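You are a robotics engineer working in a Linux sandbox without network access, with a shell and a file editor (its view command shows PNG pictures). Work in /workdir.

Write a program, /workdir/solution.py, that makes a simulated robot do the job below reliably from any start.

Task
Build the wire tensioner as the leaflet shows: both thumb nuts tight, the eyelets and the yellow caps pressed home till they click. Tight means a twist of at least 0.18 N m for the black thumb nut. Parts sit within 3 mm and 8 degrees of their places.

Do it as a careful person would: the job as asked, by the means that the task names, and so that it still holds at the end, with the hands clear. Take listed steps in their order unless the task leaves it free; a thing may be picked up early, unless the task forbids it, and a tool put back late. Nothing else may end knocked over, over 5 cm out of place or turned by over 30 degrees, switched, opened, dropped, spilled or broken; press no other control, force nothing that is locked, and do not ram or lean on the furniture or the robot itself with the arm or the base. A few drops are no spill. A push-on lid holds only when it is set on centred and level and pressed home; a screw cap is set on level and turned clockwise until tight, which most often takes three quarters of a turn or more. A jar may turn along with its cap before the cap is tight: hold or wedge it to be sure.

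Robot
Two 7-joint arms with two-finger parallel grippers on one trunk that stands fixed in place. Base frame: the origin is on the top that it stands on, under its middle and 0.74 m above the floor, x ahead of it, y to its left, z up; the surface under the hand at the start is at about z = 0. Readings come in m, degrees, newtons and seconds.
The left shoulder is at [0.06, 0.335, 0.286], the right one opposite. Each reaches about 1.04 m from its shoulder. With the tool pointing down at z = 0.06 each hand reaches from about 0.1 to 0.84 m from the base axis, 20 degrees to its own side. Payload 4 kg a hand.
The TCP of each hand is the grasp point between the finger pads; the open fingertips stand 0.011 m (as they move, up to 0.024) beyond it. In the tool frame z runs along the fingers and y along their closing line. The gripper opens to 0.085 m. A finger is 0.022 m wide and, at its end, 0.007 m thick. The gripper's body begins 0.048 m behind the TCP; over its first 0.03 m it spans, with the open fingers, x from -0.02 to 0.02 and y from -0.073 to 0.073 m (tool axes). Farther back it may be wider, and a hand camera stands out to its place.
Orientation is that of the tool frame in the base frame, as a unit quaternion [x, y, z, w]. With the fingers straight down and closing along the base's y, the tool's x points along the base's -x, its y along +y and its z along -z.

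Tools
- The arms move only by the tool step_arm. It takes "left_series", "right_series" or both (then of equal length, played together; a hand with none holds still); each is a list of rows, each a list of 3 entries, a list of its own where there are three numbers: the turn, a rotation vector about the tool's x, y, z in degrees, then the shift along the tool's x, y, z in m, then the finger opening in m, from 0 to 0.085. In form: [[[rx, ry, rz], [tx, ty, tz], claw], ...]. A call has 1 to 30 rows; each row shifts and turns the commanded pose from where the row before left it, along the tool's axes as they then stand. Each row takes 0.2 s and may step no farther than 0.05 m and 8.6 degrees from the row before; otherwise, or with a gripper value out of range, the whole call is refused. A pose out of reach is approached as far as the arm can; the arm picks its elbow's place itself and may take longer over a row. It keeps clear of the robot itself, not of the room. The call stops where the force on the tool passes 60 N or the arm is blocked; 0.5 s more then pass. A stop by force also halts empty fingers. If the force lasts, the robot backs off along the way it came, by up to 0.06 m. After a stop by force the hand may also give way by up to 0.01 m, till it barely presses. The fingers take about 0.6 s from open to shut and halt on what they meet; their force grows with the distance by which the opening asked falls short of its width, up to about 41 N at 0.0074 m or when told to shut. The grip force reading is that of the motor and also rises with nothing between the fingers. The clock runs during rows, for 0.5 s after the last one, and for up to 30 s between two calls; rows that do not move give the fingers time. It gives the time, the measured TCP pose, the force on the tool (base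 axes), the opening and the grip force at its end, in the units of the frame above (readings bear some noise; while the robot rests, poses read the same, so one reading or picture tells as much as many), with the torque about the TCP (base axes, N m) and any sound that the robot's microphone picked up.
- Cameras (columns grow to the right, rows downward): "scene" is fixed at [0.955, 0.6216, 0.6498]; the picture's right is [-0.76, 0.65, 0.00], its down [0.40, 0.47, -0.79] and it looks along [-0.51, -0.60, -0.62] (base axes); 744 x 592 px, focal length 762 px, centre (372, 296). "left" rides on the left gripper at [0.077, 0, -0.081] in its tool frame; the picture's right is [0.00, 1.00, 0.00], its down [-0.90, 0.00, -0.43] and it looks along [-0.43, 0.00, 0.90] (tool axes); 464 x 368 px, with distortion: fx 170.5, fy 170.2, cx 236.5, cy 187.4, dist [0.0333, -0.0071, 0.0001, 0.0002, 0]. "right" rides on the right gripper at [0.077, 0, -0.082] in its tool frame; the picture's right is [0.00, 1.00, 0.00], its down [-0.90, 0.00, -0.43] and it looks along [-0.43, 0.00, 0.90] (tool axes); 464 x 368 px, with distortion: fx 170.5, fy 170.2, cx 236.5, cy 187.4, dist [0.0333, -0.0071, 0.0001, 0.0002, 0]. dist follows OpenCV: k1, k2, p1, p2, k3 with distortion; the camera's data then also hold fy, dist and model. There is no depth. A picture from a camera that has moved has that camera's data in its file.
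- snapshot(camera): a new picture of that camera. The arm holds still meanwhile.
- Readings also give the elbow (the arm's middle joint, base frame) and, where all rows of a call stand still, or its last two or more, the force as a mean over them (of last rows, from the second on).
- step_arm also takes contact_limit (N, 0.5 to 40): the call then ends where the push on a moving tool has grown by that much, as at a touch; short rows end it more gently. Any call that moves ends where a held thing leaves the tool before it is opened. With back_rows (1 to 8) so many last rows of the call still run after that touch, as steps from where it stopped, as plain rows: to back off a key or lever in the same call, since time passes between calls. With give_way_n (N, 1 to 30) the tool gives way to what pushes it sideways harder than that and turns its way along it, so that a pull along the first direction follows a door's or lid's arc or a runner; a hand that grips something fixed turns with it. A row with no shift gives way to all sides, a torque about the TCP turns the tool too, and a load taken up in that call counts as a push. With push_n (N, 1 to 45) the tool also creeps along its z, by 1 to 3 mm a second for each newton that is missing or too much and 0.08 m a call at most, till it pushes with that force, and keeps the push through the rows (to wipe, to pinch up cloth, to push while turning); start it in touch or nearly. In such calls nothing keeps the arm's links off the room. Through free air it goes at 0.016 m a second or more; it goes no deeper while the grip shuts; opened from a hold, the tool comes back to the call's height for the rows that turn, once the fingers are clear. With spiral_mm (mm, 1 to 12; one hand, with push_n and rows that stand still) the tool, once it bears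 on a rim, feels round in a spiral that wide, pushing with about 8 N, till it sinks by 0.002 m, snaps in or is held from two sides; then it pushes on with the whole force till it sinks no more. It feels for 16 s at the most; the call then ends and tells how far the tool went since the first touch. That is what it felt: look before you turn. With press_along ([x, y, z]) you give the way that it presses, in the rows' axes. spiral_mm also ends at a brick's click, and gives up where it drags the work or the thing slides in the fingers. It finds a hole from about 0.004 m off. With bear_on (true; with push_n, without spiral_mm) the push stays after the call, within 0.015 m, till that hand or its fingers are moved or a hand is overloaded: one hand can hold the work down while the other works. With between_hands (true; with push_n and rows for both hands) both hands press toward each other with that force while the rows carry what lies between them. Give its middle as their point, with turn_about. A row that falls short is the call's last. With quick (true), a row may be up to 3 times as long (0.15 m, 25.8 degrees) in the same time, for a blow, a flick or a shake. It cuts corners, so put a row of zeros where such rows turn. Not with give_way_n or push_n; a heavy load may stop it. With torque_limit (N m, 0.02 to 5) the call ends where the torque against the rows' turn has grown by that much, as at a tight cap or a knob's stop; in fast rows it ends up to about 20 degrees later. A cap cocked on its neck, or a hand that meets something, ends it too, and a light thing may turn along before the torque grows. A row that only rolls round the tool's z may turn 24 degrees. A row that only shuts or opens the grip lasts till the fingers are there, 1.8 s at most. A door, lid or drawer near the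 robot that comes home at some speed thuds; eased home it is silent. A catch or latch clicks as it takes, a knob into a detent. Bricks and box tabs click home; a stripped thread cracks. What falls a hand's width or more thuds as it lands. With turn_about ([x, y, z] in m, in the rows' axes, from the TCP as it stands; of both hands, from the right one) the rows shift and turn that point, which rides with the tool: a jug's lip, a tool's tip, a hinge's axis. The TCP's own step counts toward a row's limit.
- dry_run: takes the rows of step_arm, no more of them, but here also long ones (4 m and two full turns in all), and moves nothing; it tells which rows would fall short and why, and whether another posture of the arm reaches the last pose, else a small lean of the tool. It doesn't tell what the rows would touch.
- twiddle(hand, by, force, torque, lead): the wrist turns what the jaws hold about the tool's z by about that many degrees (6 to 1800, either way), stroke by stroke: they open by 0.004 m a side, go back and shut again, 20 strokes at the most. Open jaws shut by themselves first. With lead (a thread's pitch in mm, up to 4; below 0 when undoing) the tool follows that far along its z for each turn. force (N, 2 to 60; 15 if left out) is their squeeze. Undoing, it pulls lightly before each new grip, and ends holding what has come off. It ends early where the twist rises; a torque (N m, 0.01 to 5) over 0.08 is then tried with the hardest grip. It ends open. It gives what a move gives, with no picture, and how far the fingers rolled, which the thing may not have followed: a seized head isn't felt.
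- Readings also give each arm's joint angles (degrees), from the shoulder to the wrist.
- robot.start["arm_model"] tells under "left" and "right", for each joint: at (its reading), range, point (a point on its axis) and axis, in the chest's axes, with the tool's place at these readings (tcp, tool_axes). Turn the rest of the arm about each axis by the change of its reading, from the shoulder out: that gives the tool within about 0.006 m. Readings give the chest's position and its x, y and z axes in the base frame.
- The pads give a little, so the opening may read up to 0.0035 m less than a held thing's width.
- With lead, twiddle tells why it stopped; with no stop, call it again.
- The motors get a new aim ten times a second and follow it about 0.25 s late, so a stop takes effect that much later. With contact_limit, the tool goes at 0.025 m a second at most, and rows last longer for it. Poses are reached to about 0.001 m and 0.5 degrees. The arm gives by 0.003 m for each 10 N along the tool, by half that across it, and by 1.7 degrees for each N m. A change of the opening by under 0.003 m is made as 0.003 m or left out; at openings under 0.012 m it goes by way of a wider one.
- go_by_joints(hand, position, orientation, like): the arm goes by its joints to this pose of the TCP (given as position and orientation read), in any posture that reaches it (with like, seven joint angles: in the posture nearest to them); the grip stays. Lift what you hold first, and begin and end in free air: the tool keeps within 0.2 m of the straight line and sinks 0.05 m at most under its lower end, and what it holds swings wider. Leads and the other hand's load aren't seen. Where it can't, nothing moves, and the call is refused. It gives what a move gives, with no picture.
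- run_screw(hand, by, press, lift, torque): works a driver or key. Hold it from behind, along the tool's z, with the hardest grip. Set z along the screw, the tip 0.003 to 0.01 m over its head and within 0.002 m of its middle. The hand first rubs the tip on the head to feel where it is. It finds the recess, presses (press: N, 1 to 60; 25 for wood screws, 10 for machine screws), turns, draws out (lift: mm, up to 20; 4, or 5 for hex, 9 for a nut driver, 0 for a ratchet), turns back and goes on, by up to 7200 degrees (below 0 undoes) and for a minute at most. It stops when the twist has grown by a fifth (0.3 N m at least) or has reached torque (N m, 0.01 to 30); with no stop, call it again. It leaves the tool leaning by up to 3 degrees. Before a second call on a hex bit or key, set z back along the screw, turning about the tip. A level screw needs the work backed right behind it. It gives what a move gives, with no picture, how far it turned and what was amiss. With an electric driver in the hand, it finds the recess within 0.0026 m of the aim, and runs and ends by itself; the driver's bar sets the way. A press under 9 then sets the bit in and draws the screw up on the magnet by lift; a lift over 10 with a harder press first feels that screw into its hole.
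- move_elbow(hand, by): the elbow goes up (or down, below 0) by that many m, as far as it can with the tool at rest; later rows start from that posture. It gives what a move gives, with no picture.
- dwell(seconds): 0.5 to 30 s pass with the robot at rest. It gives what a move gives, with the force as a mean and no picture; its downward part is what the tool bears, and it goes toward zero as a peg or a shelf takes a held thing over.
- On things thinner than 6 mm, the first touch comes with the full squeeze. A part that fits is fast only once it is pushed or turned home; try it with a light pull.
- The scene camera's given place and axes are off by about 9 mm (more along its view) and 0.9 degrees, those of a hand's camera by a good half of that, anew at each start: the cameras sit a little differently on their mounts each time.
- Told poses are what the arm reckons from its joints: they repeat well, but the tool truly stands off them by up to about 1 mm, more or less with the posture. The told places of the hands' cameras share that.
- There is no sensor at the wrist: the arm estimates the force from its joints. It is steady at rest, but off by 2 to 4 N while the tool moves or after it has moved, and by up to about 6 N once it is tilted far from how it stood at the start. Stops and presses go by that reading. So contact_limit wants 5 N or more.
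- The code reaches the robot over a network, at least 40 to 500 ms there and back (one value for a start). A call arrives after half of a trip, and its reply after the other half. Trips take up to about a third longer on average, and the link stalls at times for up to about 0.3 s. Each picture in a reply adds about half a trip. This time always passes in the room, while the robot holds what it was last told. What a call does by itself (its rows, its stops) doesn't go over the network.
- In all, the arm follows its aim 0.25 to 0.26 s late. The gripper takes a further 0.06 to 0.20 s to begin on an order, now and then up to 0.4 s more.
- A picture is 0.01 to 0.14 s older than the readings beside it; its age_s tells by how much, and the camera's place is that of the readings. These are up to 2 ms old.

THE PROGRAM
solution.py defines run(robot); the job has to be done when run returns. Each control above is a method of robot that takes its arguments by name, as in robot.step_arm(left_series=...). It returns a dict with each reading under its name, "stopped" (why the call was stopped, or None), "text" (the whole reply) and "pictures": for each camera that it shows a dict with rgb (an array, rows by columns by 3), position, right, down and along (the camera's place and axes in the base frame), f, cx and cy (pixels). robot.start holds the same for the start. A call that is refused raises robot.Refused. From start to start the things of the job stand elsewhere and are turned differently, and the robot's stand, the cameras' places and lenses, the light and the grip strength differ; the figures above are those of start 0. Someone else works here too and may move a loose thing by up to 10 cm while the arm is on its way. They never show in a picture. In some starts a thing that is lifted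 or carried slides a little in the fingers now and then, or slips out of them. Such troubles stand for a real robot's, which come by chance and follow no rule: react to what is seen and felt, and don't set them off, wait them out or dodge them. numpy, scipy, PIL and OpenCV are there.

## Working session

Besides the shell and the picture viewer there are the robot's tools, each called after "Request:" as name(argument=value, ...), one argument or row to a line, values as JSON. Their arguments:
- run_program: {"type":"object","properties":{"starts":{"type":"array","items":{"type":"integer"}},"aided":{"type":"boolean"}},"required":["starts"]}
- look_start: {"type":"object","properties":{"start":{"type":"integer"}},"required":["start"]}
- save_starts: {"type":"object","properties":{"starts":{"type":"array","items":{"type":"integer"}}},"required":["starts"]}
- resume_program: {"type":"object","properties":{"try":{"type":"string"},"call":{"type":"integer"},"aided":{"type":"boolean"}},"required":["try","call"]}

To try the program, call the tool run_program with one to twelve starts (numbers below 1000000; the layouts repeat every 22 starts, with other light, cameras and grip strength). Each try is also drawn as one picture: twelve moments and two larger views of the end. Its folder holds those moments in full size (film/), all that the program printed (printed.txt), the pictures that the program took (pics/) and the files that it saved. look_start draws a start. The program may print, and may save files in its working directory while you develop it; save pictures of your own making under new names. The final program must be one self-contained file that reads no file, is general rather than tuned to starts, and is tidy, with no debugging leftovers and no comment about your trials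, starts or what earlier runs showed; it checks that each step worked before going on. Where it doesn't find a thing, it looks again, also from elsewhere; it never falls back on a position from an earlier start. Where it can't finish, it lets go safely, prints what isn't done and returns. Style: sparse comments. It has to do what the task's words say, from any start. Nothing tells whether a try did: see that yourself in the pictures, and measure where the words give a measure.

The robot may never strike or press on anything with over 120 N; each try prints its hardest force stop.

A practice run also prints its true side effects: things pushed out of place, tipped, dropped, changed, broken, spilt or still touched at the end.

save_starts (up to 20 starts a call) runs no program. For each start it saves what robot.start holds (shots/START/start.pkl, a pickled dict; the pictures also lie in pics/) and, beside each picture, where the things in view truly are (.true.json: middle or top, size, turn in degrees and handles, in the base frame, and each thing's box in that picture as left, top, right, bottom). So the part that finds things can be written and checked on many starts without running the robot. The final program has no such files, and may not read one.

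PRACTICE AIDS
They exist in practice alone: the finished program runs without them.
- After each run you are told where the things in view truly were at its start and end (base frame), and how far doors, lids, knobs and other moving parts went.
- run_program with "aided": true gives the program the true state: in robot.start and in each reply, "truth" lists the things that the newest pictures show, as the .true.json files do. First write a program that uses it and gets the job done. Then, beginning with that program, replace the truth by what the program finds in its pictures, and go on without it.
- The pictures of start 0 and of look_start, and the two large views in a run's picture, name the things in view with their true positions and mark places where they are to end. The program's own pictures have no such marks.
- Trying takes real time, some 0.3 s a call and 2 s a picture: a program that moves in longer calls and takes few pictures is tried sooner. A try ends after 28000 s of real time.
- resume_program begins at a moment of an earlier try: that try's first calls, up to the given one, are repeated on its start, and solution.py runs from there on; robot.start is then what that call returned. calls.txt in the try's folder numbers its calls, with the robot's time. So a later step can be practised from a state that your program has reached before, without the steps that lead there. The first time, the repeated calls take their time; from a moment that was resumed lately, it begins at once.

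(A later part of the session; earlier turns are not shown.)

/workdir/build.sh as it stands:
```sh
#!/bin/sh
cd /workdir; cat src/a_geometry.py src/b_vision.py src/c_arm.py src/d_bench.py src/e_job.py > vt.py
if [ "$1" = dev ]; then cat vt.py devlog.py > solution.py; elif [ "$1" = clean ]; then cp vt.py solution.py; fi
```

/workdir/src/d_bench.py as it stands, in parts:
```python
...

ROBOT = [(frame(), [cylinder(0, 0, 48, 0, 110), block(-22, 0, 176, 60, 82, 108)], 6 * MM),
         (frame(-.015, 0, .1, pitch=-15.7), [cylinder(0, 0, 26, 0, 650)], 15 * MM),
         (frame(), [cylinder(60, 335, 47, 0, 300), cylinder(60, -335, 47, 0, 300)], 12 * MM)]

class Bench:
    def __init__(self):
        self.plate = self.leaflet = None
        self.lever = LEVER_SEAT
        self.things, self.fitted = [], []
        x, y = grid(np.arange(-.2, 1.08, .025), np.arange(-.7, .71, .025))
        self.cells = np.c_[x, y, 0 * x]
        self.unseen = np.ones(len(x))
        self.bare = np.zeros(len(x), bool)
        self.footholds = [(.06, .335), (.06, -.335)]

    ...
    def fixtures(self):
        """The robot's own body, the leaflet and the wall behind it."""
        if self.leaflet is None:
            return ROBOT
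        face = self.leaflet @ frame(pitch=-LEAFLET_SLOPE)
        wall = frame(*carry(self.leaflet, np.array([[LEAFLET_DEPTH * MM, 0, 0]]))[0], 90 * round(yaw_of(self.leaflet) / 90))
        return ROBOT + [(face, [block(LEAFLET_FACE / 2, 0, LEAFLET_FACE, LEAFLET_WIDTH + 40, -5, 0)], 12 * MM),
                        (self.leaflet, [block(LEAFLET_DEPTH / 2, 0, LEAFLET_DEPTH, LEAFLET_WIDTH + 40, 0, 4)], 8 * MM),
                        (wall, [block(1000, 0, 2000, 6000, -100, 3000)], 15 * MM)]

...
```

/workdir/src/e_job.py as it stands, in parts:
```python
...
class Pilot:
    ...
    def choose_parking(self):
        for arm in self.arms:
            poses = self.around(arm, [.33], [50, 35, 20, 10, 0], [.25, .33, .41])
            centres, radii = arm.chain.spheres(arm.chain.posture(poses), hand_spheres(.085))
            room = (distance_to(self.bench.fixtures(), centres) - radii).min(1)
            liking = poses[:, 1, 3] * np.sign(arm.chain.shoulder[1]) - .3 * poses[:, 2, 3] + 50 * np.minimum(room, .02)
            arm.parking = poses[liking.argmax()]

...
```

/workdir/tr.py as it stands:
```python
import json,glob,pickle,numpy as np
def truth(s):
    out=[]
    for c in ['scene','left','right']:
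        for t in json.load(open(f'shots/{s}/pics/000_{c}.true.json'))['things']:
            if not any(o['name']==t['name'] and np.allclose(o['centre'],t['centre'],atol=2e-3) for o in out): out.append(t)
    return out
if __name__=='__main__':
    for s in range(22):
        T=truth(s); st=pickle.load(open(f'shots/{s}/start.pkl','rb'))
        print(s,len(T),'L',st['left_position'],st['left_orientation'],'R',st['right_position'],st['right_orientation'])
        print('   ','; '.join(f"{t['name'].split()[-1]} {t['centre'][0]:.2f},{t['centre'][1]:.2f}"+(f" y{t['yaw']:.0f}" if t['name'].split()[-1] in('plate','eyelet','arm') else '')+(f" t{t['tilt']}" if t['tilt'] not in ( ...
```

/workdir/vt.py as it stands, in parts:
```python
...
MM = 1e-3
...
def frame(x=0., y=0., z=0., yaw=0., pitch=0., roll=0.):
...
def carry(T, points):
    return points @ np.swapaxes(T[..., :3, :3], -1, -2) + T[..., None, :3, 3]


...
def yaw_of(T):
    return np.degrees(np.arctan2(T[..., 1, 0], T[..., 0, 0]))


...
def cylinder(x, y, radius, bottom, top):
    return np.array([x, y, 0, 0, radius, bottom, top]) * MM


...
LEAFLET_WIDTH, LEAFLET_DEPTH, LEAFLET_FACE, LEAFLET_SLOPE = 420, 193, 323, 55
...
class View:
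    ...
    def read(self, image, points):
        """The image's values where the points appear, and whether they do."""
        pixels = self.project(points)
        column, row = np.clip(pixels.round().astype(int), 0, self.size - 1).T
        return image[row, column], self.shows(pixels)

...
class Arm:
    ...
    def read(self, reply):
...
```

View /workdir/v/a.png

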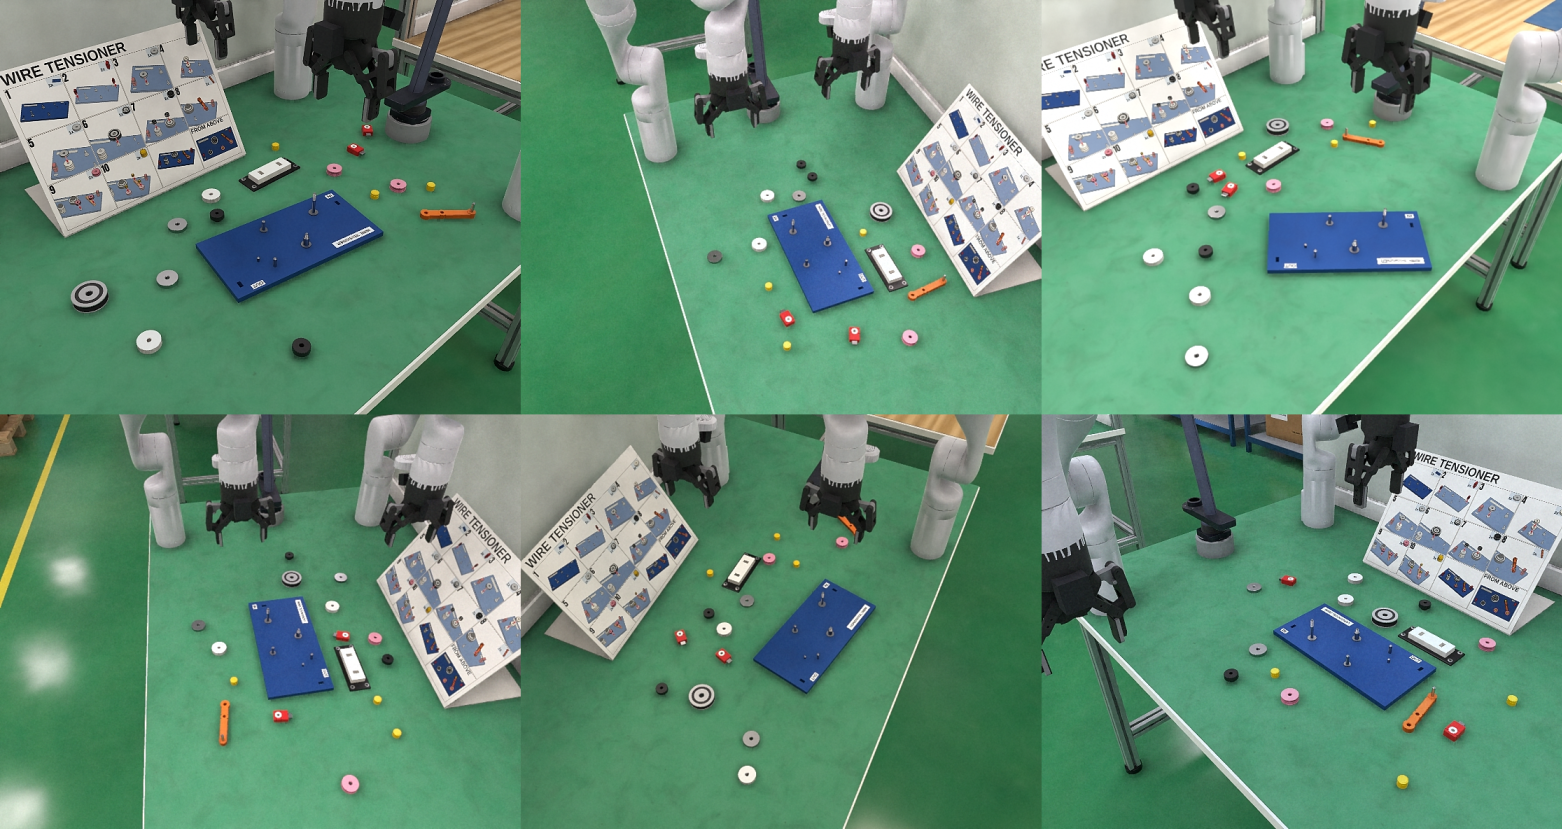

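```bash
cd /workdir; python - <<'EOF'
s=open('src/d_bench.py').read()
s=s.replace("""        wall = frame(*carry(self.leaflet, np.array([[LEAFLET_DEPTH * MM, 0, 0]]))[0], 90 * round(yaw_of(self.leaflet) / 90))
""","""        wall = frame(yaw=90 * round(yaw_of(self.leaflet) / 90))
        wall = wall @ frame(max(self.leaflet[:2, 3] @ wall[:2, 0] + LEAFLET_DEPTH * MM, (ARM_BASES @ wall[:2, 0]).max() + .11))
""").replace("3000)], 15 * MM)]","3000)], 10 * MM)]")
s=s.replace("""ROBOT = [""","""ARM_BASES = np.array([(.06, .335), (.06, -.335)])
ROBOT = [""").replace("[cylinder(60, 335, 47, 0, 300), cylinder(60, -335, 47, 0, 300)]","[cylinder(*base / MM, 47, 0, 300) for base in ARM_BASES]").replace("self.footholds = [(.06, .335), (.06, -.335)]","self.footholds = list(ARM_BASES)")
open('src/d_bench.py','w').write(s)
s=open('src/e_job.py').read()
s=s.replace("[50, 35, 20, 10, 0]","[50, 35, 20, 10, 0, -10]")
open('src/e_job.py','w').write(s)
EOF
./build.sh; LOG=1 timeout 500 python fake.py 0 2>&1 | cut -c1-200 | head -90
```

```text
== start 0
[1 2s]     move_elbow {'by': 0.2} (421.0,-184.3,265.5 y180.0) F [0, 0, 0.0] op 0.085 q [4, 15, -23, 98, 6, 68, 152] []
[2 8s]   flew right (389,-335,330 h0 t0) [3, 3, 5, 99, 0, 78, 1]
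[3 10s]   flew left (487,130,169 h-135 t0) [13, 31, -18, 93, 11, 57, 101]
[5 14s]   flew left (393,179,218 h-45 t20) [11, 4, -6, 125, -16, 34, 40]
[7 17s]   flew left (433,100,169 h15 t0) [36, 26, 7, 100, -4, 54, -43]
[9 20s]   flew left (402,46,148 h45 t20) [69, 31, 23, 102, 10, 50, -101]
[10 20s]   located 4 (466.0,102.0,0.0 y-9.0) [ 0.3 -0.2  1.3] [ 0.03 -0.12  0.08]
[11 24s]   flew left (272,588,250 h50 t0) [-19, 8, 36, 111, -5, 63, 7]
[12 29s]   flew right (494,86,169 h150 t0) [32, 49, -27, 62, 21, 74, 94]
[14 33s]   flew right (422,26,148 h60 t20) [33, 27, -11, 109, -3, 26, 22]
[16 36s]   flew right (435,94,169 h15 t0) [53, 41, 9, 72, -6, 67, -29]
[19 41s]     move_elbow {'by': 0.2} (403.9,164.1,147.8 y-45.0) F [0, 0, 0.0] op 0.085 q [74, 53, 22, 58, 2, 77, -105] []
[19 41s]   flew right (404,164,148 h-45 t20) [74, 53, 22, 58, 2, 77, -105]
[20 41s]   located 4 (466.0,102.0,0.0 y-9.0) [ 2.6  1.9 -1.4] [-0.28 -0.14  0.05]
[21 44s]   flew right (679,-110,260 h20 t25) [18, 33, -3, 76, 2, 47, -1]
[23 48s]   flew right (209,-75,260 h60 t-15) [44, 14, -19, 102, 4, 79, -5]
[24 48s] BEARINGS (552.0,-171.2,0.0 y-90.6) nut 614,283; wheel 798,-7; disc 683,38; disc 594,-65; nut 526,-35; lever 193,242; cap 250,113; eyelet 155,-18; pulley 247,2; cap 279,-148; pad 495,-99; cap 
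[24 48s] STEP eyelet in the IN slot real 5
[24 48s]   pick right eyelet (155.1,-18.0,0.0 y91.2) (155,-19,28 h91 t-15) aside e4.2 s0.94 w0.74
[25 50s]   flew right (155,-9,106 h91 t-15) [60, 33, -24, 110, 18, 56, -3]
[28 54s]     step_arm {'contact_limit': 6} (155.0,-19.0,27.5 y91.0) F [0, 0, 0.0] op 0.035 q  []
[30 55s]     load shift 0.09 s1.00
[31 57s]   took (155.0,-17.9,0.0 y90.9) s0.94 op 21.8 in hand [-0.1  0.   0. ]
[32 60s]   flew right (434,-50,106 h0 t-15) [30, 43, -3, 85, -7, 66, -29]
[35 64s]     step_arm {'contact_limit': 6} (424.0,-50.0,27.5 y0.0) F [0, 0, 0.0] op 0.021823529411764707 q  []
[35 64s]     let go, part at (425.1,-50.0,0.0 y-0.0)
[38 66s]   aside (434,-50,106 h0 t-15)
[38 66s]   pick right eyelet (425.0,-49.9,0.0 y0.3) (411,-50,26 h0 t45) direct e2.2 s0.94 w0.87
[40 72s]     move_elbow {'by': 0.2} (382.4,-50.1,94.6 y0.2) F [0, 0, 0.0] op 0.035 q [108, 49, 56, 136, -21, -8, -49] []
[40 72s]   flew right (382,-50,95 h0 t45) [108, 49, 56, 136, -21, -8, -49]
[43 76s]     step_arm {'contact_limit': 6} (410.6,-49.9,26.3 y0.0) F [0, 0, 0.0] op 0.035 q  []
[45 77s]     load shift 0.05 s0.94
[46 78s]   took (424.9,-49.9,0.0 y0.0) s0.94 op 21.8 in hand [0. 0. 0.]
[48 86s]     move_elbow {'by': 0.2} (282.7,95.7,99.8 y170.9) F [0, 0, 0.0] op 0.021823529411764707 q [103, 46, 22, 104, 43, 46, 50] []
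[48 86s]   flew right (283,96,100 h171 t-45) [103, 46, 22, 104, 43, 46, 50]
[49 86s]     plate (466.1,102.0,-0.0 y-9.0) lever 
[49 86s]     load shift 0.13 s0.94
[52 90s]     step_arm {'contact_limit': 6} (310.7,91.1,39.3 y170.9) F [0, 0, 0.0] op 0.021823529411764707 q  []
[65 102s]     let go, part at (336.6,87.0,1.0 y20.5)
[68 104s]     plate (466.1,102.0,0.1 y-9.0) lever 
[68 104s]     height None
[69 107s]   flew right (355,81,192 h165 t0) [53, 32, -2, 84, 1, 64, 110]
[71 111s]   flew right (298,-8,241 h75 t20) [57, 6, 12, 118, -17, 40, 41]
[73 114s]   flew right (293,81,192 h15 t0) [76, 29, 23, 92, -13, 62, -34]
[76 118s]     move_elbow {'by': 0.2} (247.8,133.1,170.9 y-30.0) F [0, 0, 0.0] op 0.035 q [92, 38, 22, 84, 7, 65, -107] []
[76 118s]   flew right (248,133,171 h-30 t20) [92, 38, 22, 84, 7, 65, -107]
[77 119s]     height None
[77 119s]     height None
[77 119s]     height None
[77 119s]     height None
[77 119s] !! the eyelet in the IN slot has not stayed on
[77 119s] STEP eyelet in the IN slot real 9
[77 119s]   pick left eyelet (74.0,-55.8,0.0 y48.4) (78,-59,26 h-42 t-30) aside e5.3 s0.93 w0.87
[78 122s]   flew right (389,-335,330 h0 t0) [24, 2, 27, 100, -1, 78, 3]
[79 128s]   flew left (93,-73,101 h-42 t-30) [67, 46, -11, 88, -9, 72, -30]
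[82 132s]     step_arm {'contact_limit': 6} (78.1,-59.7,26.5 y-41.7) F [0, 0, 0.0] op 0.053000000000000005 q  []
[84 133s]     load shift 0.05 s0.96
[85 134s]   took (74.1,-56.1,0.0 y48.3) s0.94 op 39.9 in hand [ 0.1  0.  -0. ]
[86 139s]   flew left (400,-50,101 h-180 t-30) [53, 37, -16, 110, 65, 40, 62]
[89 143s]     step_arm {'contact_limit': 6} (419.6,-50.0,26.5 y180.0) F [0, 0, 0.0] op 0.03990588235294118 q  []
[89 143s]     let go, part at (425.0,-50.0,0.0 y-90.0)
[92 146s]   aside (400,-50,101 h180 t-30)
[92 146s]   pick left eyelet (425.1,-50.0,0.0 y-90.1) (425,-33,24 h-90 t55) direct e2.1 s0.94 w0.87
[94 152s]     move_elbow {'by': 0.2} (425.1,0.2,87.4 y-90.1) F [0, 0, 0.0] op 0.035 q [-28, 71, -63, 120, 31, 4, 57] []
[94 152s]   flew left (425,0,87 h-90 t55) [-28, 71, -63, 120, 31, 4, 57]
[97 156s]     step_arm {'contact_limit': 6} (425.2,-32.6,24.4 y-89.9) F [0, 0, 0.0] op 0.035 q  []
[99 157s]     load shift -0.06 s0.94
[100 158s]   took (425.2,-50.0,0.0 y-90.1) s0.94 op 21.8 in hand [-0.  0.  0.]
[102 166s]     move_elbow {'by': 0.2} (370.6,81.6,107.2 y-9.0) F [0, 0, 0.0] op 0.021823529411764707 q [18, 51, -22, 80, 2, 82, -28] []
[102 166s]   flew left (371,82,107 h-9 t-35) [18, 51, -22, 80, 2, 82, -28]
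[103 166s]     plate (466.1,102.0,0.0 y-9.0) lever 
[103 166s]     load shift -0.01 s0.94
[106 170s]     step_arm {'contact_limit': 6} (348.0,85.2,44.4 y-9.0) F [0, 0, 0.0] op 0.021823529411764707 q  []
[108 172s]     step_arm {} (348.0,85.2,44.4 y-9.0) F [0, 0, np.float64(13.333218672347178)] op 0.021823529411764707 q  []
[109 172s]     step_arm {} (348.0,85.2,44.4 y-9.0) F [0, 0, np.float64(19.999828008520765)] op 0.021823529411764707 q  []
[110 173s]     step_arm {} (348.0,85.2,40.4 y-9.0) F [0, 0, np.float64(13.333104011361021)] op 0.021823529411764707 q  ['heard: snap']
[111 174s]     let go, part at (323.9,89.0,23.0 y108.6)
[114 177s]     plate (466.1,102.0,0.0 y-9.0) lever 
[114 177s]     height -0.1
[114 177s] STEP eyelet in the OUT slot real 11
[115 179s]   flew left (382,65,260 h-40 t-15) [22, 31, -30, 79, 12, 88, -12]
[117 181s]   flew left (567,151,260 h-20 t25) [2, 20, -23, 99, 14, 38, -11]
[119 184s]   flew left (360,335,260 h0 t-15) [-14, 14, -17, 102, 4, 79, -4]
[122 189s]     move_elbow {'by': 0.2} (112.0,40.0,259.9 y-80.0) F [0, 0, 0.0] op 0.035 q [62, 14, -22, 103, 4, 79, -6] []
[122 189s]   flew left (112,40,260 h-80 t-15) [62, 14, -22, 103, 4, 79, -6]
[124 192s]   flew left (133,-78,260 h-80 t25) [58, 3, -22, 119, 2, 33, -2]
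[126 195s]   flew left (566,-89,260 h-40 t25) [38, 33, -3, 76, 2, 46, -1]
[128 199s]   flew left (600,335,260 h0 t0) [4, 34, 8, 69, -5, 78, 4]
[130 202s]   flew left (210,595,260 h60 t-15) [-36, 15, 31, 102, -6, 80, 9]
```

```bash
cd /workdir; wc -l src/* fake.py devlog.py; cat build.sh; cat src/a_geometry.py
```

```text
  281 src/a_geometry.py
  264 src/b_vision.py
  245 src/c_arm.py
  114 src/d_bench.py
  558 src/e_job.py
  192 fake.py
   43 devlog.py
 1697 total
#!/bin/sh
cd /workdir; cat src/a_geometry.py src/b_vision.py src/c_arm.py src/d_bench.py src/e_job.py > vt.py
if [ "$1" = dev ]; then cat vt.py devlog.py > solution.py; elif [ "$1" = clean ]; then cp vt.py solution.py; fi
"""Builds the wire tensioner: finds the plate and the parts with the cameras and fits them in the leaflet's order."""
from contextlib import suppress
from dataclasses import dataclass
from itertools import product

import cv2
import numpy as np
from numpy.linalg import inv, norm
from scipy.spatial import Delaunay
from scipy.spatial.transform import Rotation

MM = 1e-3
cv2.setNumThreads(1)


class Retry(Exception):
    """An attempt went wrong in a way that a fresh one may mend."""


# ---------------------------------------------------------------- frames and solids

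def frame(x=0., y=0., z=0., yaw=0., pitch=0., roll=0.):
    x, y, z, yaw, pitch, roll = np.broadcast_arrays(x, y, z, yaw, pitch, roll)
    angles = np.stack([yaw, pitch, roll], -1).reshape(-1, 3)
    T = np.tile(np.eye(4), x.shape + (1, 1))
    T[..., :3, :3] = Rotation.from_euler('ZYX', angles, degrees=True).as_matrix().reshape(x.shape + (3, 3))
    T[..., :3, 3] = np.stack([x, y, z], -1)
    return T


def frame_from(position, axes):
    T = frame(*position)
    T[:3, :3] = Rotation.from_matrix(np.transpose(axes)).as_matrix()
    return T


def tool_frame(x, y, z, heading, tilt):
    """Fingers down, camera toward `heading`; a positive `tilt` swings the fingers that way."""
    return frame(x, y, z, heading, -np.asarray(tilt), 180.)


def nudge(twist):
    T = np.eye(4)
    T[:3, :3], T[:3, 3] = cv2.Rodrigues(np.asarray(twist[3:], float))[0], twist[:3]
    return T


def raised(T, dz):
    T = T.copy()
    T[..., 2, 3] += dz
    return T


def carry(T, points):
    return points @ np.swapaxes(T[..., :3, :3], -1, -2) + T[..., None, :3, 3]


def turn(A, B):
    """Rotation vector from A to B in A's axes, in degrees."""
    return Rotation.from_matrix(np.swapaxes(A[..., :3, :3], -1, -2) @ B[..., :3, :3]).as_rotvec(degrees=True)


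def gap(A, B):
    return norm(A[..., :3, 3] - B[..., :3, 3], axis=-1)


def yaw_of(T):
    return np.degrees(np.arctan2(T[..., 1, 0], T[..., 0, 0]))


def grid(*axes):
    return [a.ravel() for a in np.meshgrid(*axes)]


def block(x, y, length, width, bottom, top):
    """Prisms are (x, y, half length, half width, corner radius, bottom, top); given in mm."""
    return np.array([x, y, length / 2, width / 2, 0, bottom, top]) * MM


def cylinder(x, y, radius, bottom, top):
    return np.array([x, y, 0, 0, radius, bottom, top]) * MM


def distance(prism, points):
    x, y, half_length, half_width, radius, bottom, top = prism.astype(points.dtype)
    a, b = abs(points[..., 0] - x) - half_length, abs(points[..., 1] - y) - half_width
    side = np.sqrt(np.maximum(a, 0) ** 2 + np.maximum(b, 0) ** 2) + np.minimum(np.maximum(a, b), 0) - radius
    end = np.maximum(bottom - points[..., 2], points[..., 2] - top)
    return np.sqrt(np.maximum(side, 0) ** 2 + np.maximum(end, 0) ** 2) + np.minimum(np.maximum(side, end), 0)


def distance_to(solids, points):
    """Distance of each point from the nearest of the solids, each (pose, prisms, margin)."""
    flat = points.reshape(-1, 3).astype(np.float32)
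    nearest = np.ones(len(flat), np.float32)
    for pose, prisms, margin in solids:
        local = np.asfortranarray(carry(inv(pose).astype(np.float32), flat))
        for prism in prisms:
            nearest = np.minimum(nearest, distance(prism, local) - np.float32(margin))
    return nearest.reshape(points.shape[:-1])


def rim(prism, tone, count=32):
    """Samples of a prism's top edge: point, outward normal, height of the side, colour step inward."""
    x, y, half_length, half_width, radius, bottom, top = prism
    if radius:
        angle = np.arange(count) * 2 * np.pi / count
        normals = np.c_[np.cos(angle), np.sin(angle)]
        points = radius * normals
    else:
        points, normals = [], []
        for normal in np.array([(1, 0), (0, 1), (-1, 0), (0, -1)]):
            half = np.array([half_length, half_width])
            along = normal[::-1] * half
            n = max(2, round(count * norm(along) / half.sum() / 2))
            points += [normal * half + along * t for t in np.linspace(-1, 1, n + 2)[1:-1]]
            normals += [normal] * n
    ones = np.ones((len(points), 1))
    return np.c_[np.add(points, (x, y)), top * ones, normals, 0 * ones, (top - bottom) * ones, ones * tone]


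def ring(x, y, radius, height, tone, count=32):
    return rim(cylinder(x, y, radius, height, height), tone, count)


def silhouette(prisms, tone, count=32):
    edges = []
    for prism in prisms:
        edge = rim(prism, tone, count)
        beside = edge[:, :3] + (edge[:, 3:6] - (0, 0, 1)) * .3 * MM
        edges.append(edge[np.all([distance(other, beside) > 0 for other in prisms], axis=0)])
    return np.vstack(edges)


# ---------------------------------------------------------------- grips

def tip_length(opening):
    """How far the fingertips stand beyond the TCP."""
    return np.sqrt(.057 ** 2 - (opening / 2 - .006) ** 2) - .033


@dataclass
class Grip:
    """The tool's pose in a part's frame, and the width between the fingers there."""
    pose: np.ndarray
    width: float
    penalty: float

    @property
    def opening(self):
        return self.width + 13 * MM


def grips(width, tilts=(0,), headings=(0,), x=0., floor=1.7, penalty=0.):
    """Grips round the upright line through `x`, the pads' lowest corner at `floor`; given in mm."""
    found = []
    for heading, tilt in zip(*grid(headings, tilts)):
        sine, cosine = np.sin(np.radians(tilt)), np.cos(np.radians(tilt))
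        tips = frame(x * MM, yaw=heading) @ tool_frame(13 * MM * sine * cosine, 0, (floor + 11 * abs(sine)) * MM, 0, tilt)
        found.append(Grip(tips @ frame(z=-tip_length(width * MM)), width * MM, penalty + (tilt / 50) ** 2))
    return found


# ---------------------------------------------------------------- the parts (mm), each lying on z = 0

ON_GROUND, LIGHT, STEEL, DARK = (1, -.7, -.3), (1, 0, 0), (1, -.4, -.2), (-.7, -.3, 0)
BLUE_ON_GREEN, WHITE_ON_BLUE, WHITE_ON_RED = (0, -1, 1), (.6, .4, 0), (0, .5, .5)
TILTS = (-30, -15, 0, 15, 25, 35, 45, 55)


@dataclass
class Kind:
    """`turns` leave the part looking the same; it is fitted in a `fitting` grip and may be moved in a `moving` one."""
    colour: str
    length: float
    width: float
    prisms: list
    outline: np.ndarray
    turns: np.ndarray
    fitting: list
    moving: list

    @property
    def height(self):
        return self.prisms[0][6]

    @property
    def is_round(self):
        return self.length == self.width


def round_kind(colour, diameter, height, tone, floor=1.7):
    return Kind(colour, diameter, diameter, [cylinder(0, 0, diameter / 2, 0, height)],
                ring(0, 0, diameter / 2, height, tone), frame(yaw=np.arange(0, 360, 15)),
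                grips(diameter, floor=floor), grips(diameter, TILTS, floor=floor))


def eyelet_kind():
    prisms = [block(-4, 0, 32, 22, .5, 12.5), block(16, 0, 8, 11, 4, 9)]
    outline = np.vstack([silhouette(prisms[:1], ON_GROUND), silhouette(prisms, ON_GROUND, 10)[-6:],
                         ring(-10, 0, 7, 13, WHITE_ON_RED, 16)])
    # The fingers point toward the tongue, so that a quarter turn brings it down with the hand still above the plate.
    fitting = (grips(22, (45, 50, 55, 58), x=-4, penalty=-1.) + grips(22, (-30, -35, -40), [180], x=-6))
    moving = (grips(22, TILTS, (0, 180), x=-4) + grips(40, TILTS, (90, 270), penalty=.5)
              + grips(22, (0, 15), (0, 180), x=-4, floor=9, penalty=2.5))
    return Kind('red', 32, 22, prisms, outline, frame(z=np.array([0, 13 * MM]), roll=[0, 180]), fitting, moving)


def lever_kind():
    body = [block(1, 0, 85, 16, 0, 8), cylinder(-41.5, 0, 10, 0, 10), cylinder(LEVER_PIN, 0, 8, 0, 11)]
    outline = np.vstack([silhouette(body, ON_GROUND, 28), ring(-41.5, 0, 3.5, 10, DARK, 12),
                         ring(-11.5, 0, 3.2, 8, DARK, 12)])
    moving = [grip for x in (-17, 0, 20) for grip in grips(16, TILTS, (0, 180), x=x, penalty=abs(x) / 100)]
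    moving += grips(6, TILTS, range(0, 360, 30), x=LEVER_PIN, floor=13.5, penalty=2.)
    return Kind('orange', 103, 16, body + [cylinder(LEVER_PIN, 0, 3, 0, 32)], outline, frame()[None],
                grips(16, headings=(0, 180), x=-18), moving)


LEVER_PIN = 43.5
KINDS = {
    'eyelet': eyelet_kind(),
    'disc': round_kind('plain', 36, 8, STEEL),
    'pad': round_kind('plain', 36, 10, LIGHT, floor=2.5),
    'wheel': round_kind('plain', 56, 16, LIGHT),
    'nut': round_kind('plain', 26, 16, ON_GROUND),
    'lever': lever_kind(),
    'pulley': round_kind('pink', 32, 12, LIGHT),
    'cap': round_kind('yellow', 16, 14, LIGHT),
}
LOOKALIKE = {'disc': 'pad', 'pad': 'disc'}

PLATE_TOP = 12 * MM
POST_A, POST_B, POST_C, PIVOT, STOP_PIN = (-75, -35), (-12, 30), (30, -42), (62, 45), (79.2, 20.4)
PLATE = [block(0, 0, 300, 150, 0, 12), cylinder(*POST_A, 3, 0, 58.5), cylinder(*POST_B, 5, 0, 38.5),
         cylinder(*POST_C, 3, 0, 34), cylinder(*PIVOT, 3, 0, 30), cylinder(*STOP_PIN, 2.5, 0, 20)]
LABELS = [block(-95, 58, 85, 14.3, 12, 12), block(-132, -60, 16.3, 10.6, 12, 12), block(108, 66, 22.6, 10.6, 12, 12)]
PLATE_OUTLINE = np.vstack([rim(PLATE[0], BLUE_ON_GREEN, 120)]
                          + [rim(label, WHITE_ON_BLUE, n) for label, n in zip(LABELS, (36, 12, 12))])

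LEAFLET_WIDTH, LEAFLET_DEPTH, LEAFLET_FACE, LEAFLET_SLOPE = 420, 193, 323, 55


@dataclass(eq=False)
class Step:
    """`seat` is the part's final pose on the plate or the lever; it meets its post `entry` above that
    and comes to rest `rest` above it, before it is pressed or screwed home."""
    name: str
    kind: str
    seat: np.ndarray
    entry: float
    rest: float = 0.
    on_lever: bool = False


def on_post(name, kind, post, bottom, tip, rest=0., on_lever=False):
    return Step(name, kind, frame(post[0] * MM, post[1] * MM, bottom * MM), (tip - bottom) * MM, rest * MM, on_lever)


def in_slot(name, x, y):
    return Step(name, 'eyelet', frame((x - 6.5) * MM, y * MM, 23 * MM, pitch=90), 9 * MM, 4 * MM)


LEVER_SEAT = frame(PIVOT[0] * MM, PIVOT[1] * MM, PLATE_TOP, -55) @ frame(41.5 * MM)
STEPS = [
    in_slot('eyelet in the IN slot', -132, -35),
    in_slot('eyelet in the OUT slot', 132, 50),
    on_post('lower steel disc', 'disc', POST_A, 14, 58.5),
    on_post('lower pad', 'pad', POST_A, 22, 58.5),
    on_post('upper pad', 'pad', POST_A, 32, 58.5),
    on_post('upper steel disc', 'disc', POST_A, 42, 58.5),
    on_post('tension wheel', 'wheel', POST_B, 14, 38.5),
    on_post('thumb nut over the discs', 'nut', POST_A, 50, 58.5, 6),
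    on_post('thumb nut over the wheel', 'nut', POST_B, 30, 38.5, 6),
    Step('dancer arm', 'lever', LEVER_SEAT, 18 * MM),
    on_post('pulley on the plate', 'pulley', POST_C, 14, 34),
    on_post('pulley on the dancer arm', 'pulley', (LEVER_PIN, 0), 11, 32, on_lever=True),
    on_post('cap over the plate pulley', 'cap', POST_C, 26, 34, 1.6),
    on_post('cap on the pivot', 'cap', PIVOT, 22, 30, 1.6),
    on_post('cap on the dancer arm', 'cap', (LEVER_PIN, 0), 23, 32, 1.6, on_lever=True),
]
```

```bash
cd /workdir; cat src/b_vision.py
```

```text
# ---------------------------------------------------------------- vision

class View:
    """One picture with its camera, sorted into table, plate, coloured things and black, grey or white ones.
    `mount` corrects the camera's told place."""

    def __init__(self, picture, mount=None):
        self.image = np.asarray(picture['rgb'], np.float32)
        self.told = frame_from(picture['position'], [picture['right'], picture['down'], picture['along']])
        self.focal = np.array([picture['f'], picture.get('fy', picture['f'])])
        self.centre = np.array([picture['cx'], picture['cy']])
        self.lens = np.array(picture.get('dist', np.zeros(5)), float)
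        self.size = np.array(self.image.shape[1::-1])
        self.remount(np.zeros(6) if mount is None else mount)
        r, g, b = cv2.split(cv2.GaussianBlur(self.image, (0, 0), .6))
        ground = (np.maximum(g, b) - r) / (np.maximum(g, b) + 10) > .2
        self.green, self.blue = ground & (g > b), ground & (b > 1.2 * g)
        self.warm = ~ground & ((r - g > .12 * r + 8) | (g - b > .35 * g + 15) | (r - g > 18) & (b > g + 4))
        self.plain = ~ground & ~self.warm

    def remount(self, mount):
        self.pose = self.told @ nudge(mount)
        self.eye = self.pose[:3, 3]

    def project(self, points, pose=None):
        local = carry(inv(self.pose if pose is None else pose), points)
        x, y = np.moveaxis(local[..., :2] / np.maximum(local[..., 2:], 1e-6), -1, 0)
        k1, k2, p1, p2 = self.lens[:4]
        r2 = x * x + y * y
        radial = 1 + k1 * r2 + k2 * r2 * r2
        bent = np.stack([x * radial + 2 * p1 * x * y + p2 * (r2 + 2 * x * x),
                         y * radial + p1 * (r2 + 2 * y * y) + 2 * p2 * x * y], -1)
        return np.where(r2[..., None] < 4.5, bent * self.focal + self.centre, -1e4)

    def shows(self, pixels, border=2):
        return ((pixels > border) & (pixels < self.size - 1 - border)).all(-1)

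    def on_plane(self, pixels, z):
        matrix = np.array([[self.focal[0], 0, self.centre[0]], [0, self.focal[1], self.centre[1]], [0, 0, 1]])
        flat = cv2.undistortPoints(np.asarray(pixels, float).reshape(-1, 1, 2), matrix, self.lens)[:, 0]
        rays = np.c_[flat, np.ones(len(flat))] @ self.pose[:3, :3].T
        return self.eye + rays * (z - self.eye[2]) / np.minimum(rays[:, 2:], -1e-3)

    def read(self, image, points):
        """The image's values where the points appear, and whether they do."""
        pixels = self.project(points)
        column, row = np.clip(pixels.round().astype(int), 0, self.size - 1).T
        return image[row, column], self.shows(pixels)

    def edges(self, outline, pose, reach, any_tone=False):
        """For each outline sample in view: its point, the edge found across it, the edge's normal, a weight."""
        normals = outline[:, 3:6] @ pose[:3, :3].T
        facing = ((self.eye - carry(pose, outline[:, :3])) * normals).sum(1) > 0
        local = outline[:, :3] - np.outer(facing * outline[:, 6], (0, 0, 1))
        points = carry(pose, local)
        pixels = self.project(points)
        along = self.project(points + 1e-4 * np.cross(pose[:3, 2], normals)) - pixels
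        across = along[:, ::-1] * (1, -1) / (norm(along, axis=1, keepdims=True) + 1e-12)
        across *= np.sign(((self.project(points + 1e-4 * normals) - pixels) * across).sum(1, keepdims=True))
        offsets = np.arange(-reach - 1.5, reach + 1.51, .25)
        lines = (pixels[:, None] + offsets[:, None] * across[:, None]).astype(np.float32)
        profile = cv2.remap(self.image, lines[..., 0], lines[..., 1], cv2.INTER_CUBIC)
        steps = profile[:, :-8] - profile[:, 8:]
        steps = norm(steps, axis=2) if any_tone else (steps * outline[:, None, 7:]).sum(2)
        peak = steps.argmax(1)
        inner = np.clip(peak, 2, steps.shape[1] - 3)
        before, at, after = (steps[np.arange(len(steps)), inner + k] for k in (-2, 0, 2))
        offset = offsets[4:-4][inner] + .25 * (before - after) / np.minimum(before - 2 * at + after, -1e-6)
        weight = (peak == inner) * (at > 14) * np.where(facing & (outline[:, 6] > 0), .5, 1.)
        seen = self.shows(pixels, reach + 2)
        return local[seen], (pixels + offset[:, None] * across)[seen], across[seen], weight[seen]


def fit(views, outline, pose, reaches, free=(0, 1, 5), calibrate=False, any_tone=False):
    """Slides and turns `pose` in its own plane till the outline lies on the pictures' edges.
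    Returns the pose, the share of the outline that was found there and, if asked, the cameras' mount."""
    free = list(free) + (list(range(6, 12)) if calibrate else [])
    state = np.zeros(12)
    stiffness = np.array([30, 30, 30, 3, 3, 3] * 2)[free]

    def misfit(values):
        placed = pose @ nudge(values[:6])
        if calibrate:
            for view in views:
                view.remount(values[6:])
        return np.concatenate([((view.project(carry(placed, points)) - found) * across).sum(1)
                               for view, (points, found, across, _) in zip(views, edges)])

    for reach in reaches:
        edges = [view.edges(outline, pose @ nudge(state[:6]), reach, any_tone) for view in views]
        weight = np.concatenate([edge[3] for edge in edges])
        errors = misfit(state)
        slopes = np.array([(misfit(state + 1e-5 * np.eye(12)[k]) - errors) / 1e-5 for k in free])
        change = np.zeros(len(free))
        for _ in range(6):
            pull = slopes * weight / (1 + ((errors + change @ slopes) / max(.3, reach / 3 - .3)) ** 2)
            change = -np.linalg.solve(pull @ slopes.T + np.diag(stiffness ** 2), pull @ errors)
        state[free] += change
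        errors = misfit(state)
    support = ((weight > 0) & (abs(errors) < .7)).sum() / max(len(weight), len(outline) / 2)
    return (pose @ nudge(state[:6]), support) + ((state[6:],) if calibrate else ())


def best_match(views, tests, layers, turns):
    """Tries a flat pose everywhere on the table. `tests` gives two masks of a view; a layer is (height, points,
    evidence), where `evidence` turns the numbers of views that pass each test at a place into a score."""
    cell, pad = 8 * MM, 48
    xs, ys = np.arange(-.4, 1.4, cell), np.arange(-.9, .9, cell)
    x, y = grid(xs, ys)
    counts = {height: np.zeros((2, len(x)), np.float32) for height, _, _ in layers}
    for view in views:
        masks = np.dstack(tests(view))
        for height in counts:
            values, seen = view.read(masks, np.c_[x, y, np.full(len(x), height)])
            counts[height] += values.T * seen
    maps = [np.pad(evidence(*counts[height]).astype(np.float32).reshape(len(ys), -1), pad)
            for height, _, evidence in layers]
    best_score, best_pose = -np.inf, None
    for yaw in turns:
        score = 0
        for layer, (_, points, _) in zip(maps, layers):
            for i, j in (points @ frame(yaw=yaw)[:2, :2].T / cell).round().astype(int) + pad:
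                score = score + layer[j:j + len(ys), i:i + len(xs)]
        k = score.argmax()
        if score.flat[k] > best_score:
            best_score, best_pose = score.flat[k], frame(x[k], y[k], 0, yaw)
    return best_pose, best_score / sum(len(points) for _, points, _ in layers)


def patch(xs, ys):
    return np.c_[tuple(grid(xs, ys))] * MM


ON_PLATE = patch(np.linspace(-138, 138, 10), np.linspace(-63, 63, 5))
OFF_PLATE = np.vstack([patch(np.linspace(-140, 140, 10), [-88, 88]), patch([-163, 163], np.linspace(-65, 65, 5))])


def find_plate(views):
    """The plate's rough pose, up to half a turn, or None."""
    layers = [(PLATE_TOP, ON_PLATE, lambda green, blue: np.sign(blue - green)),
              (PLATE_TOP, OFF_PLATE, lambda green, blue: np.sign(green - blue))]
    pose, score = best_match(views, lambda view: (view.green, view.blue), layers, np.arange(0, 180, 3))
    return pose if score > .25 else None


def plate_has_left(view, plate):
    wrong = right = 0
    for points, own, other in ((ON_PLATE, view.blue, view.green), (OFF_PLATE, view.green, view.blue)):
        points = carry(plate, np.c_[points, np.full(len(points), PLATE_TOP)])
        values, seen = view.read(np.dstack([own, other]), points)
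        counts = values[seen & (norm(points - view.eye, axis=1) < .45)].sum(0)
        right, wrong = right + counts[0], wrong + counts[1]
    return wrong > 3 + .06 * right


def find_leaflet(views):
    """The middle of the stand's front edge, x pointing to its back, or None. No ray through its face
    can have reached the table, and the table shows in front of it and on both sides."""
    def tests(view):
        blue = cv2.blur(view.blue.astype(np.float32), (25, 25))
        light = view.image[..., 2] > 90
        paper = cv2.blur((view.plain & light).astype(np.float32), (25, 25))
        return view.green | view.blue & (paper < .03), light & (paper > .1) & (blue > .02)

    half, slope = LEAFLET_WIDTH / 2, np.radians(LEAFLET_SLOPE)
    across = np.linspace(12 - half, half - 12, 12)
    layers = [(0., patch([-12, -30], across), lambda free, printed: np.sign(free) - .3)]
    for up in (12, 60, 140, 220):
        back, height = up * np.cos(slope), round(up * np.sin(slope)) * MM
        layers += [(height, patch([back], across), lambda free, printed: np.where(free, -2, np.sign(printed))),
                   (height, patch([back - 8, back + 8], [-half - 14, half + 14]), lambda free, printed: np.sign(free))]
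    pose, score = best_match(views, tests, layers, np.arange(0, 360, 4))
    if score < .3:
        return None
    edge = rim(block(5, 0, 10, LEAFLET_WIDTH - 40, 0, 0), LIGHT, 60)
    near = [view for view in views if gap(view.pose, pose) < .7]
    return fit(near, edge[edge[:, 3] < 0], pose, (10, 6, 3, 2), (0, 5))[0] if near else pose


@dataclass(eq=False)
class Thing:
    """A loose part, or with no kind anything else that lies on the table."""
    kind: str
    colour: str
    pose: np.ndarray
    prisms: list
    seen_from: float
    whiteness: float
    support: float = 0.
    felt: bool = False
    doubt: float = 0.

    def covers(self, other):
        inside = distance_to([(self.pose, self.prisms, 0)], raised(other.pose, 4 * MM)[:3, 3]) < 0
        return gap(self.pose, other.pose) < 16 * MM or inside and self.colour == other.colour

    def merge(self, new):
        """Keeps the better of two sightings."""
        if (new.seen_from < max(1.15 * self.seen_from, .3) if new.kind or not self.kind
                else new.seen_from < min(.8 * self.seen_from, .25)) or new.kind and not self.kind:
            if not (self.felt and new.kind in LOOKALIKE):
                self.kind, self.prisms = new.kind, new.prisms
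            self.colour, self.pose, self.seen_from, self.support = new.colour, new.pose, new.seen_from, new.support
        self.whiteness = min(self.whiteness, new.whiteness)
        return self


def colour_name(pixels):
    chroma = pixels[:, 0] - pixels[:, 1:].min(1)
    r, g, b = pixels[chroma >= np.median(chroma)].mean(0)
    hue = (g - b) / max(r - b, 1)
    return 'yellow' if hue > .62 else 'orange' if hue > .22 else 'red' if g < .55 * r else 'pink'


def identify(view, colour, whiteness, contour, ground):
    """The thing that a blob shows, by the outline that fits it best."""
    corners = view.on_plane(contour, ground + 6 * MM)[:, :2]
    (x, y), sides, angle = cv2.minAreaRect((corners / MM).astype(np.float32))
    pose = frame(x * MM, y * MM, ground, angle)
    away = gap(pose, view.pose)
    if away > .75 or view.eye[2] < .4 * away:
        return None
    blur = 3 * away / view.focal[0] / MM
    slant = norm(pose[:2, 3] - view.eye[:2]) / view.eye[2]
    best = Thing(None, colour, pose, [block(0, 0, *sides, 0, 22 if max(sides) > 70 else 14)], away, whiteness)
    for name, kind in KINDS.items():
        spread = blur + slant * kind.height / MM
        if (kind.colour != colour or name == 'pad' or colour == 'plain' and (name == 'nut') != (whiteness < .38)
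                or not .7 * kind.length - blur < max(sides) < 1.25 * kind.length + spread
                or not .7 * kind.width - blur < min(sides) < 1.3 * kind.width + spread):
            continue
        for yaw in [0] if kind.is_round else range(0, 360, 30 if name == 'eyelet' else 90):
            start = frame(*pose[:3, 3], yaw + angle * (not kind.is_round)) @ frame(4 * MM * (name == 'eyelet'))
            placed, support = fit([view], kind.outline, start, (4, 3, 2, 1.5), (0, 1) if kind.is_round else (0, 1, 5))
            if support > max(best.support, .5 if colour == 'plain' else .15) and gap(placed, start) < 12 * MM:
                best = Thing(name, colour, placed, kind.prisms, away, whiteness, support)
    if best.kind is None and not (min(sides) > 10 + blur and max(sides) < 190):
        return None
    return best


def sight(view, ground_at):
    """All things that stand out whole against the table or the plate."""
    table = np.median(view.image[view.green][:, 1]) if view.green.any() else 140.
    near_warm = cv2.dilate(view.warm.astype(np.uint8), np.ones((3, 3), np.uint8)) > 0
    things = []
    for family, mask in (('warm', view.warm), ('plain', view.plain & ~near_warm)):
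        contours, tree = cv2.findContours(mask.astype(np.uint8), cv2.RETR_CCOMP, cv2.CHAIN_APPROX_NONE)
        for contour, links in zip(contours, tree[0] if contours else ()):
            if links[3] >= 0 or not 8 <= len(contour) < 900 or not view.shows(contour).all():
                continue
            blob = cv2.drawContours(np.zeros(mask.shape, np.uint8), [contour], 0, 1, -1)
            ring = cv2.dilate(blob, np.ones((11, 11), np.uint8)) > cv2.dilate(blob, np.ones((5, 5), np.uint8))
            ground = ground_at(view.on_plane(contour.mean(0), PLATE_TOP)[0])
            around = view.green | view.blue if ground else view.green
            if around[ring].mean() < .4:
                continue
            pixels = view.image[(blob > 0) & mask]
            whiteness = np.percentile(pixels[:, 0], 70) / min(255, 1.7 * table)
            colour = colour_name(pixels) if family == 'warm' else family
            things.append(identify(view, colour, whiteness, contour, ground))
    return [thing for thing in things if thing]
```

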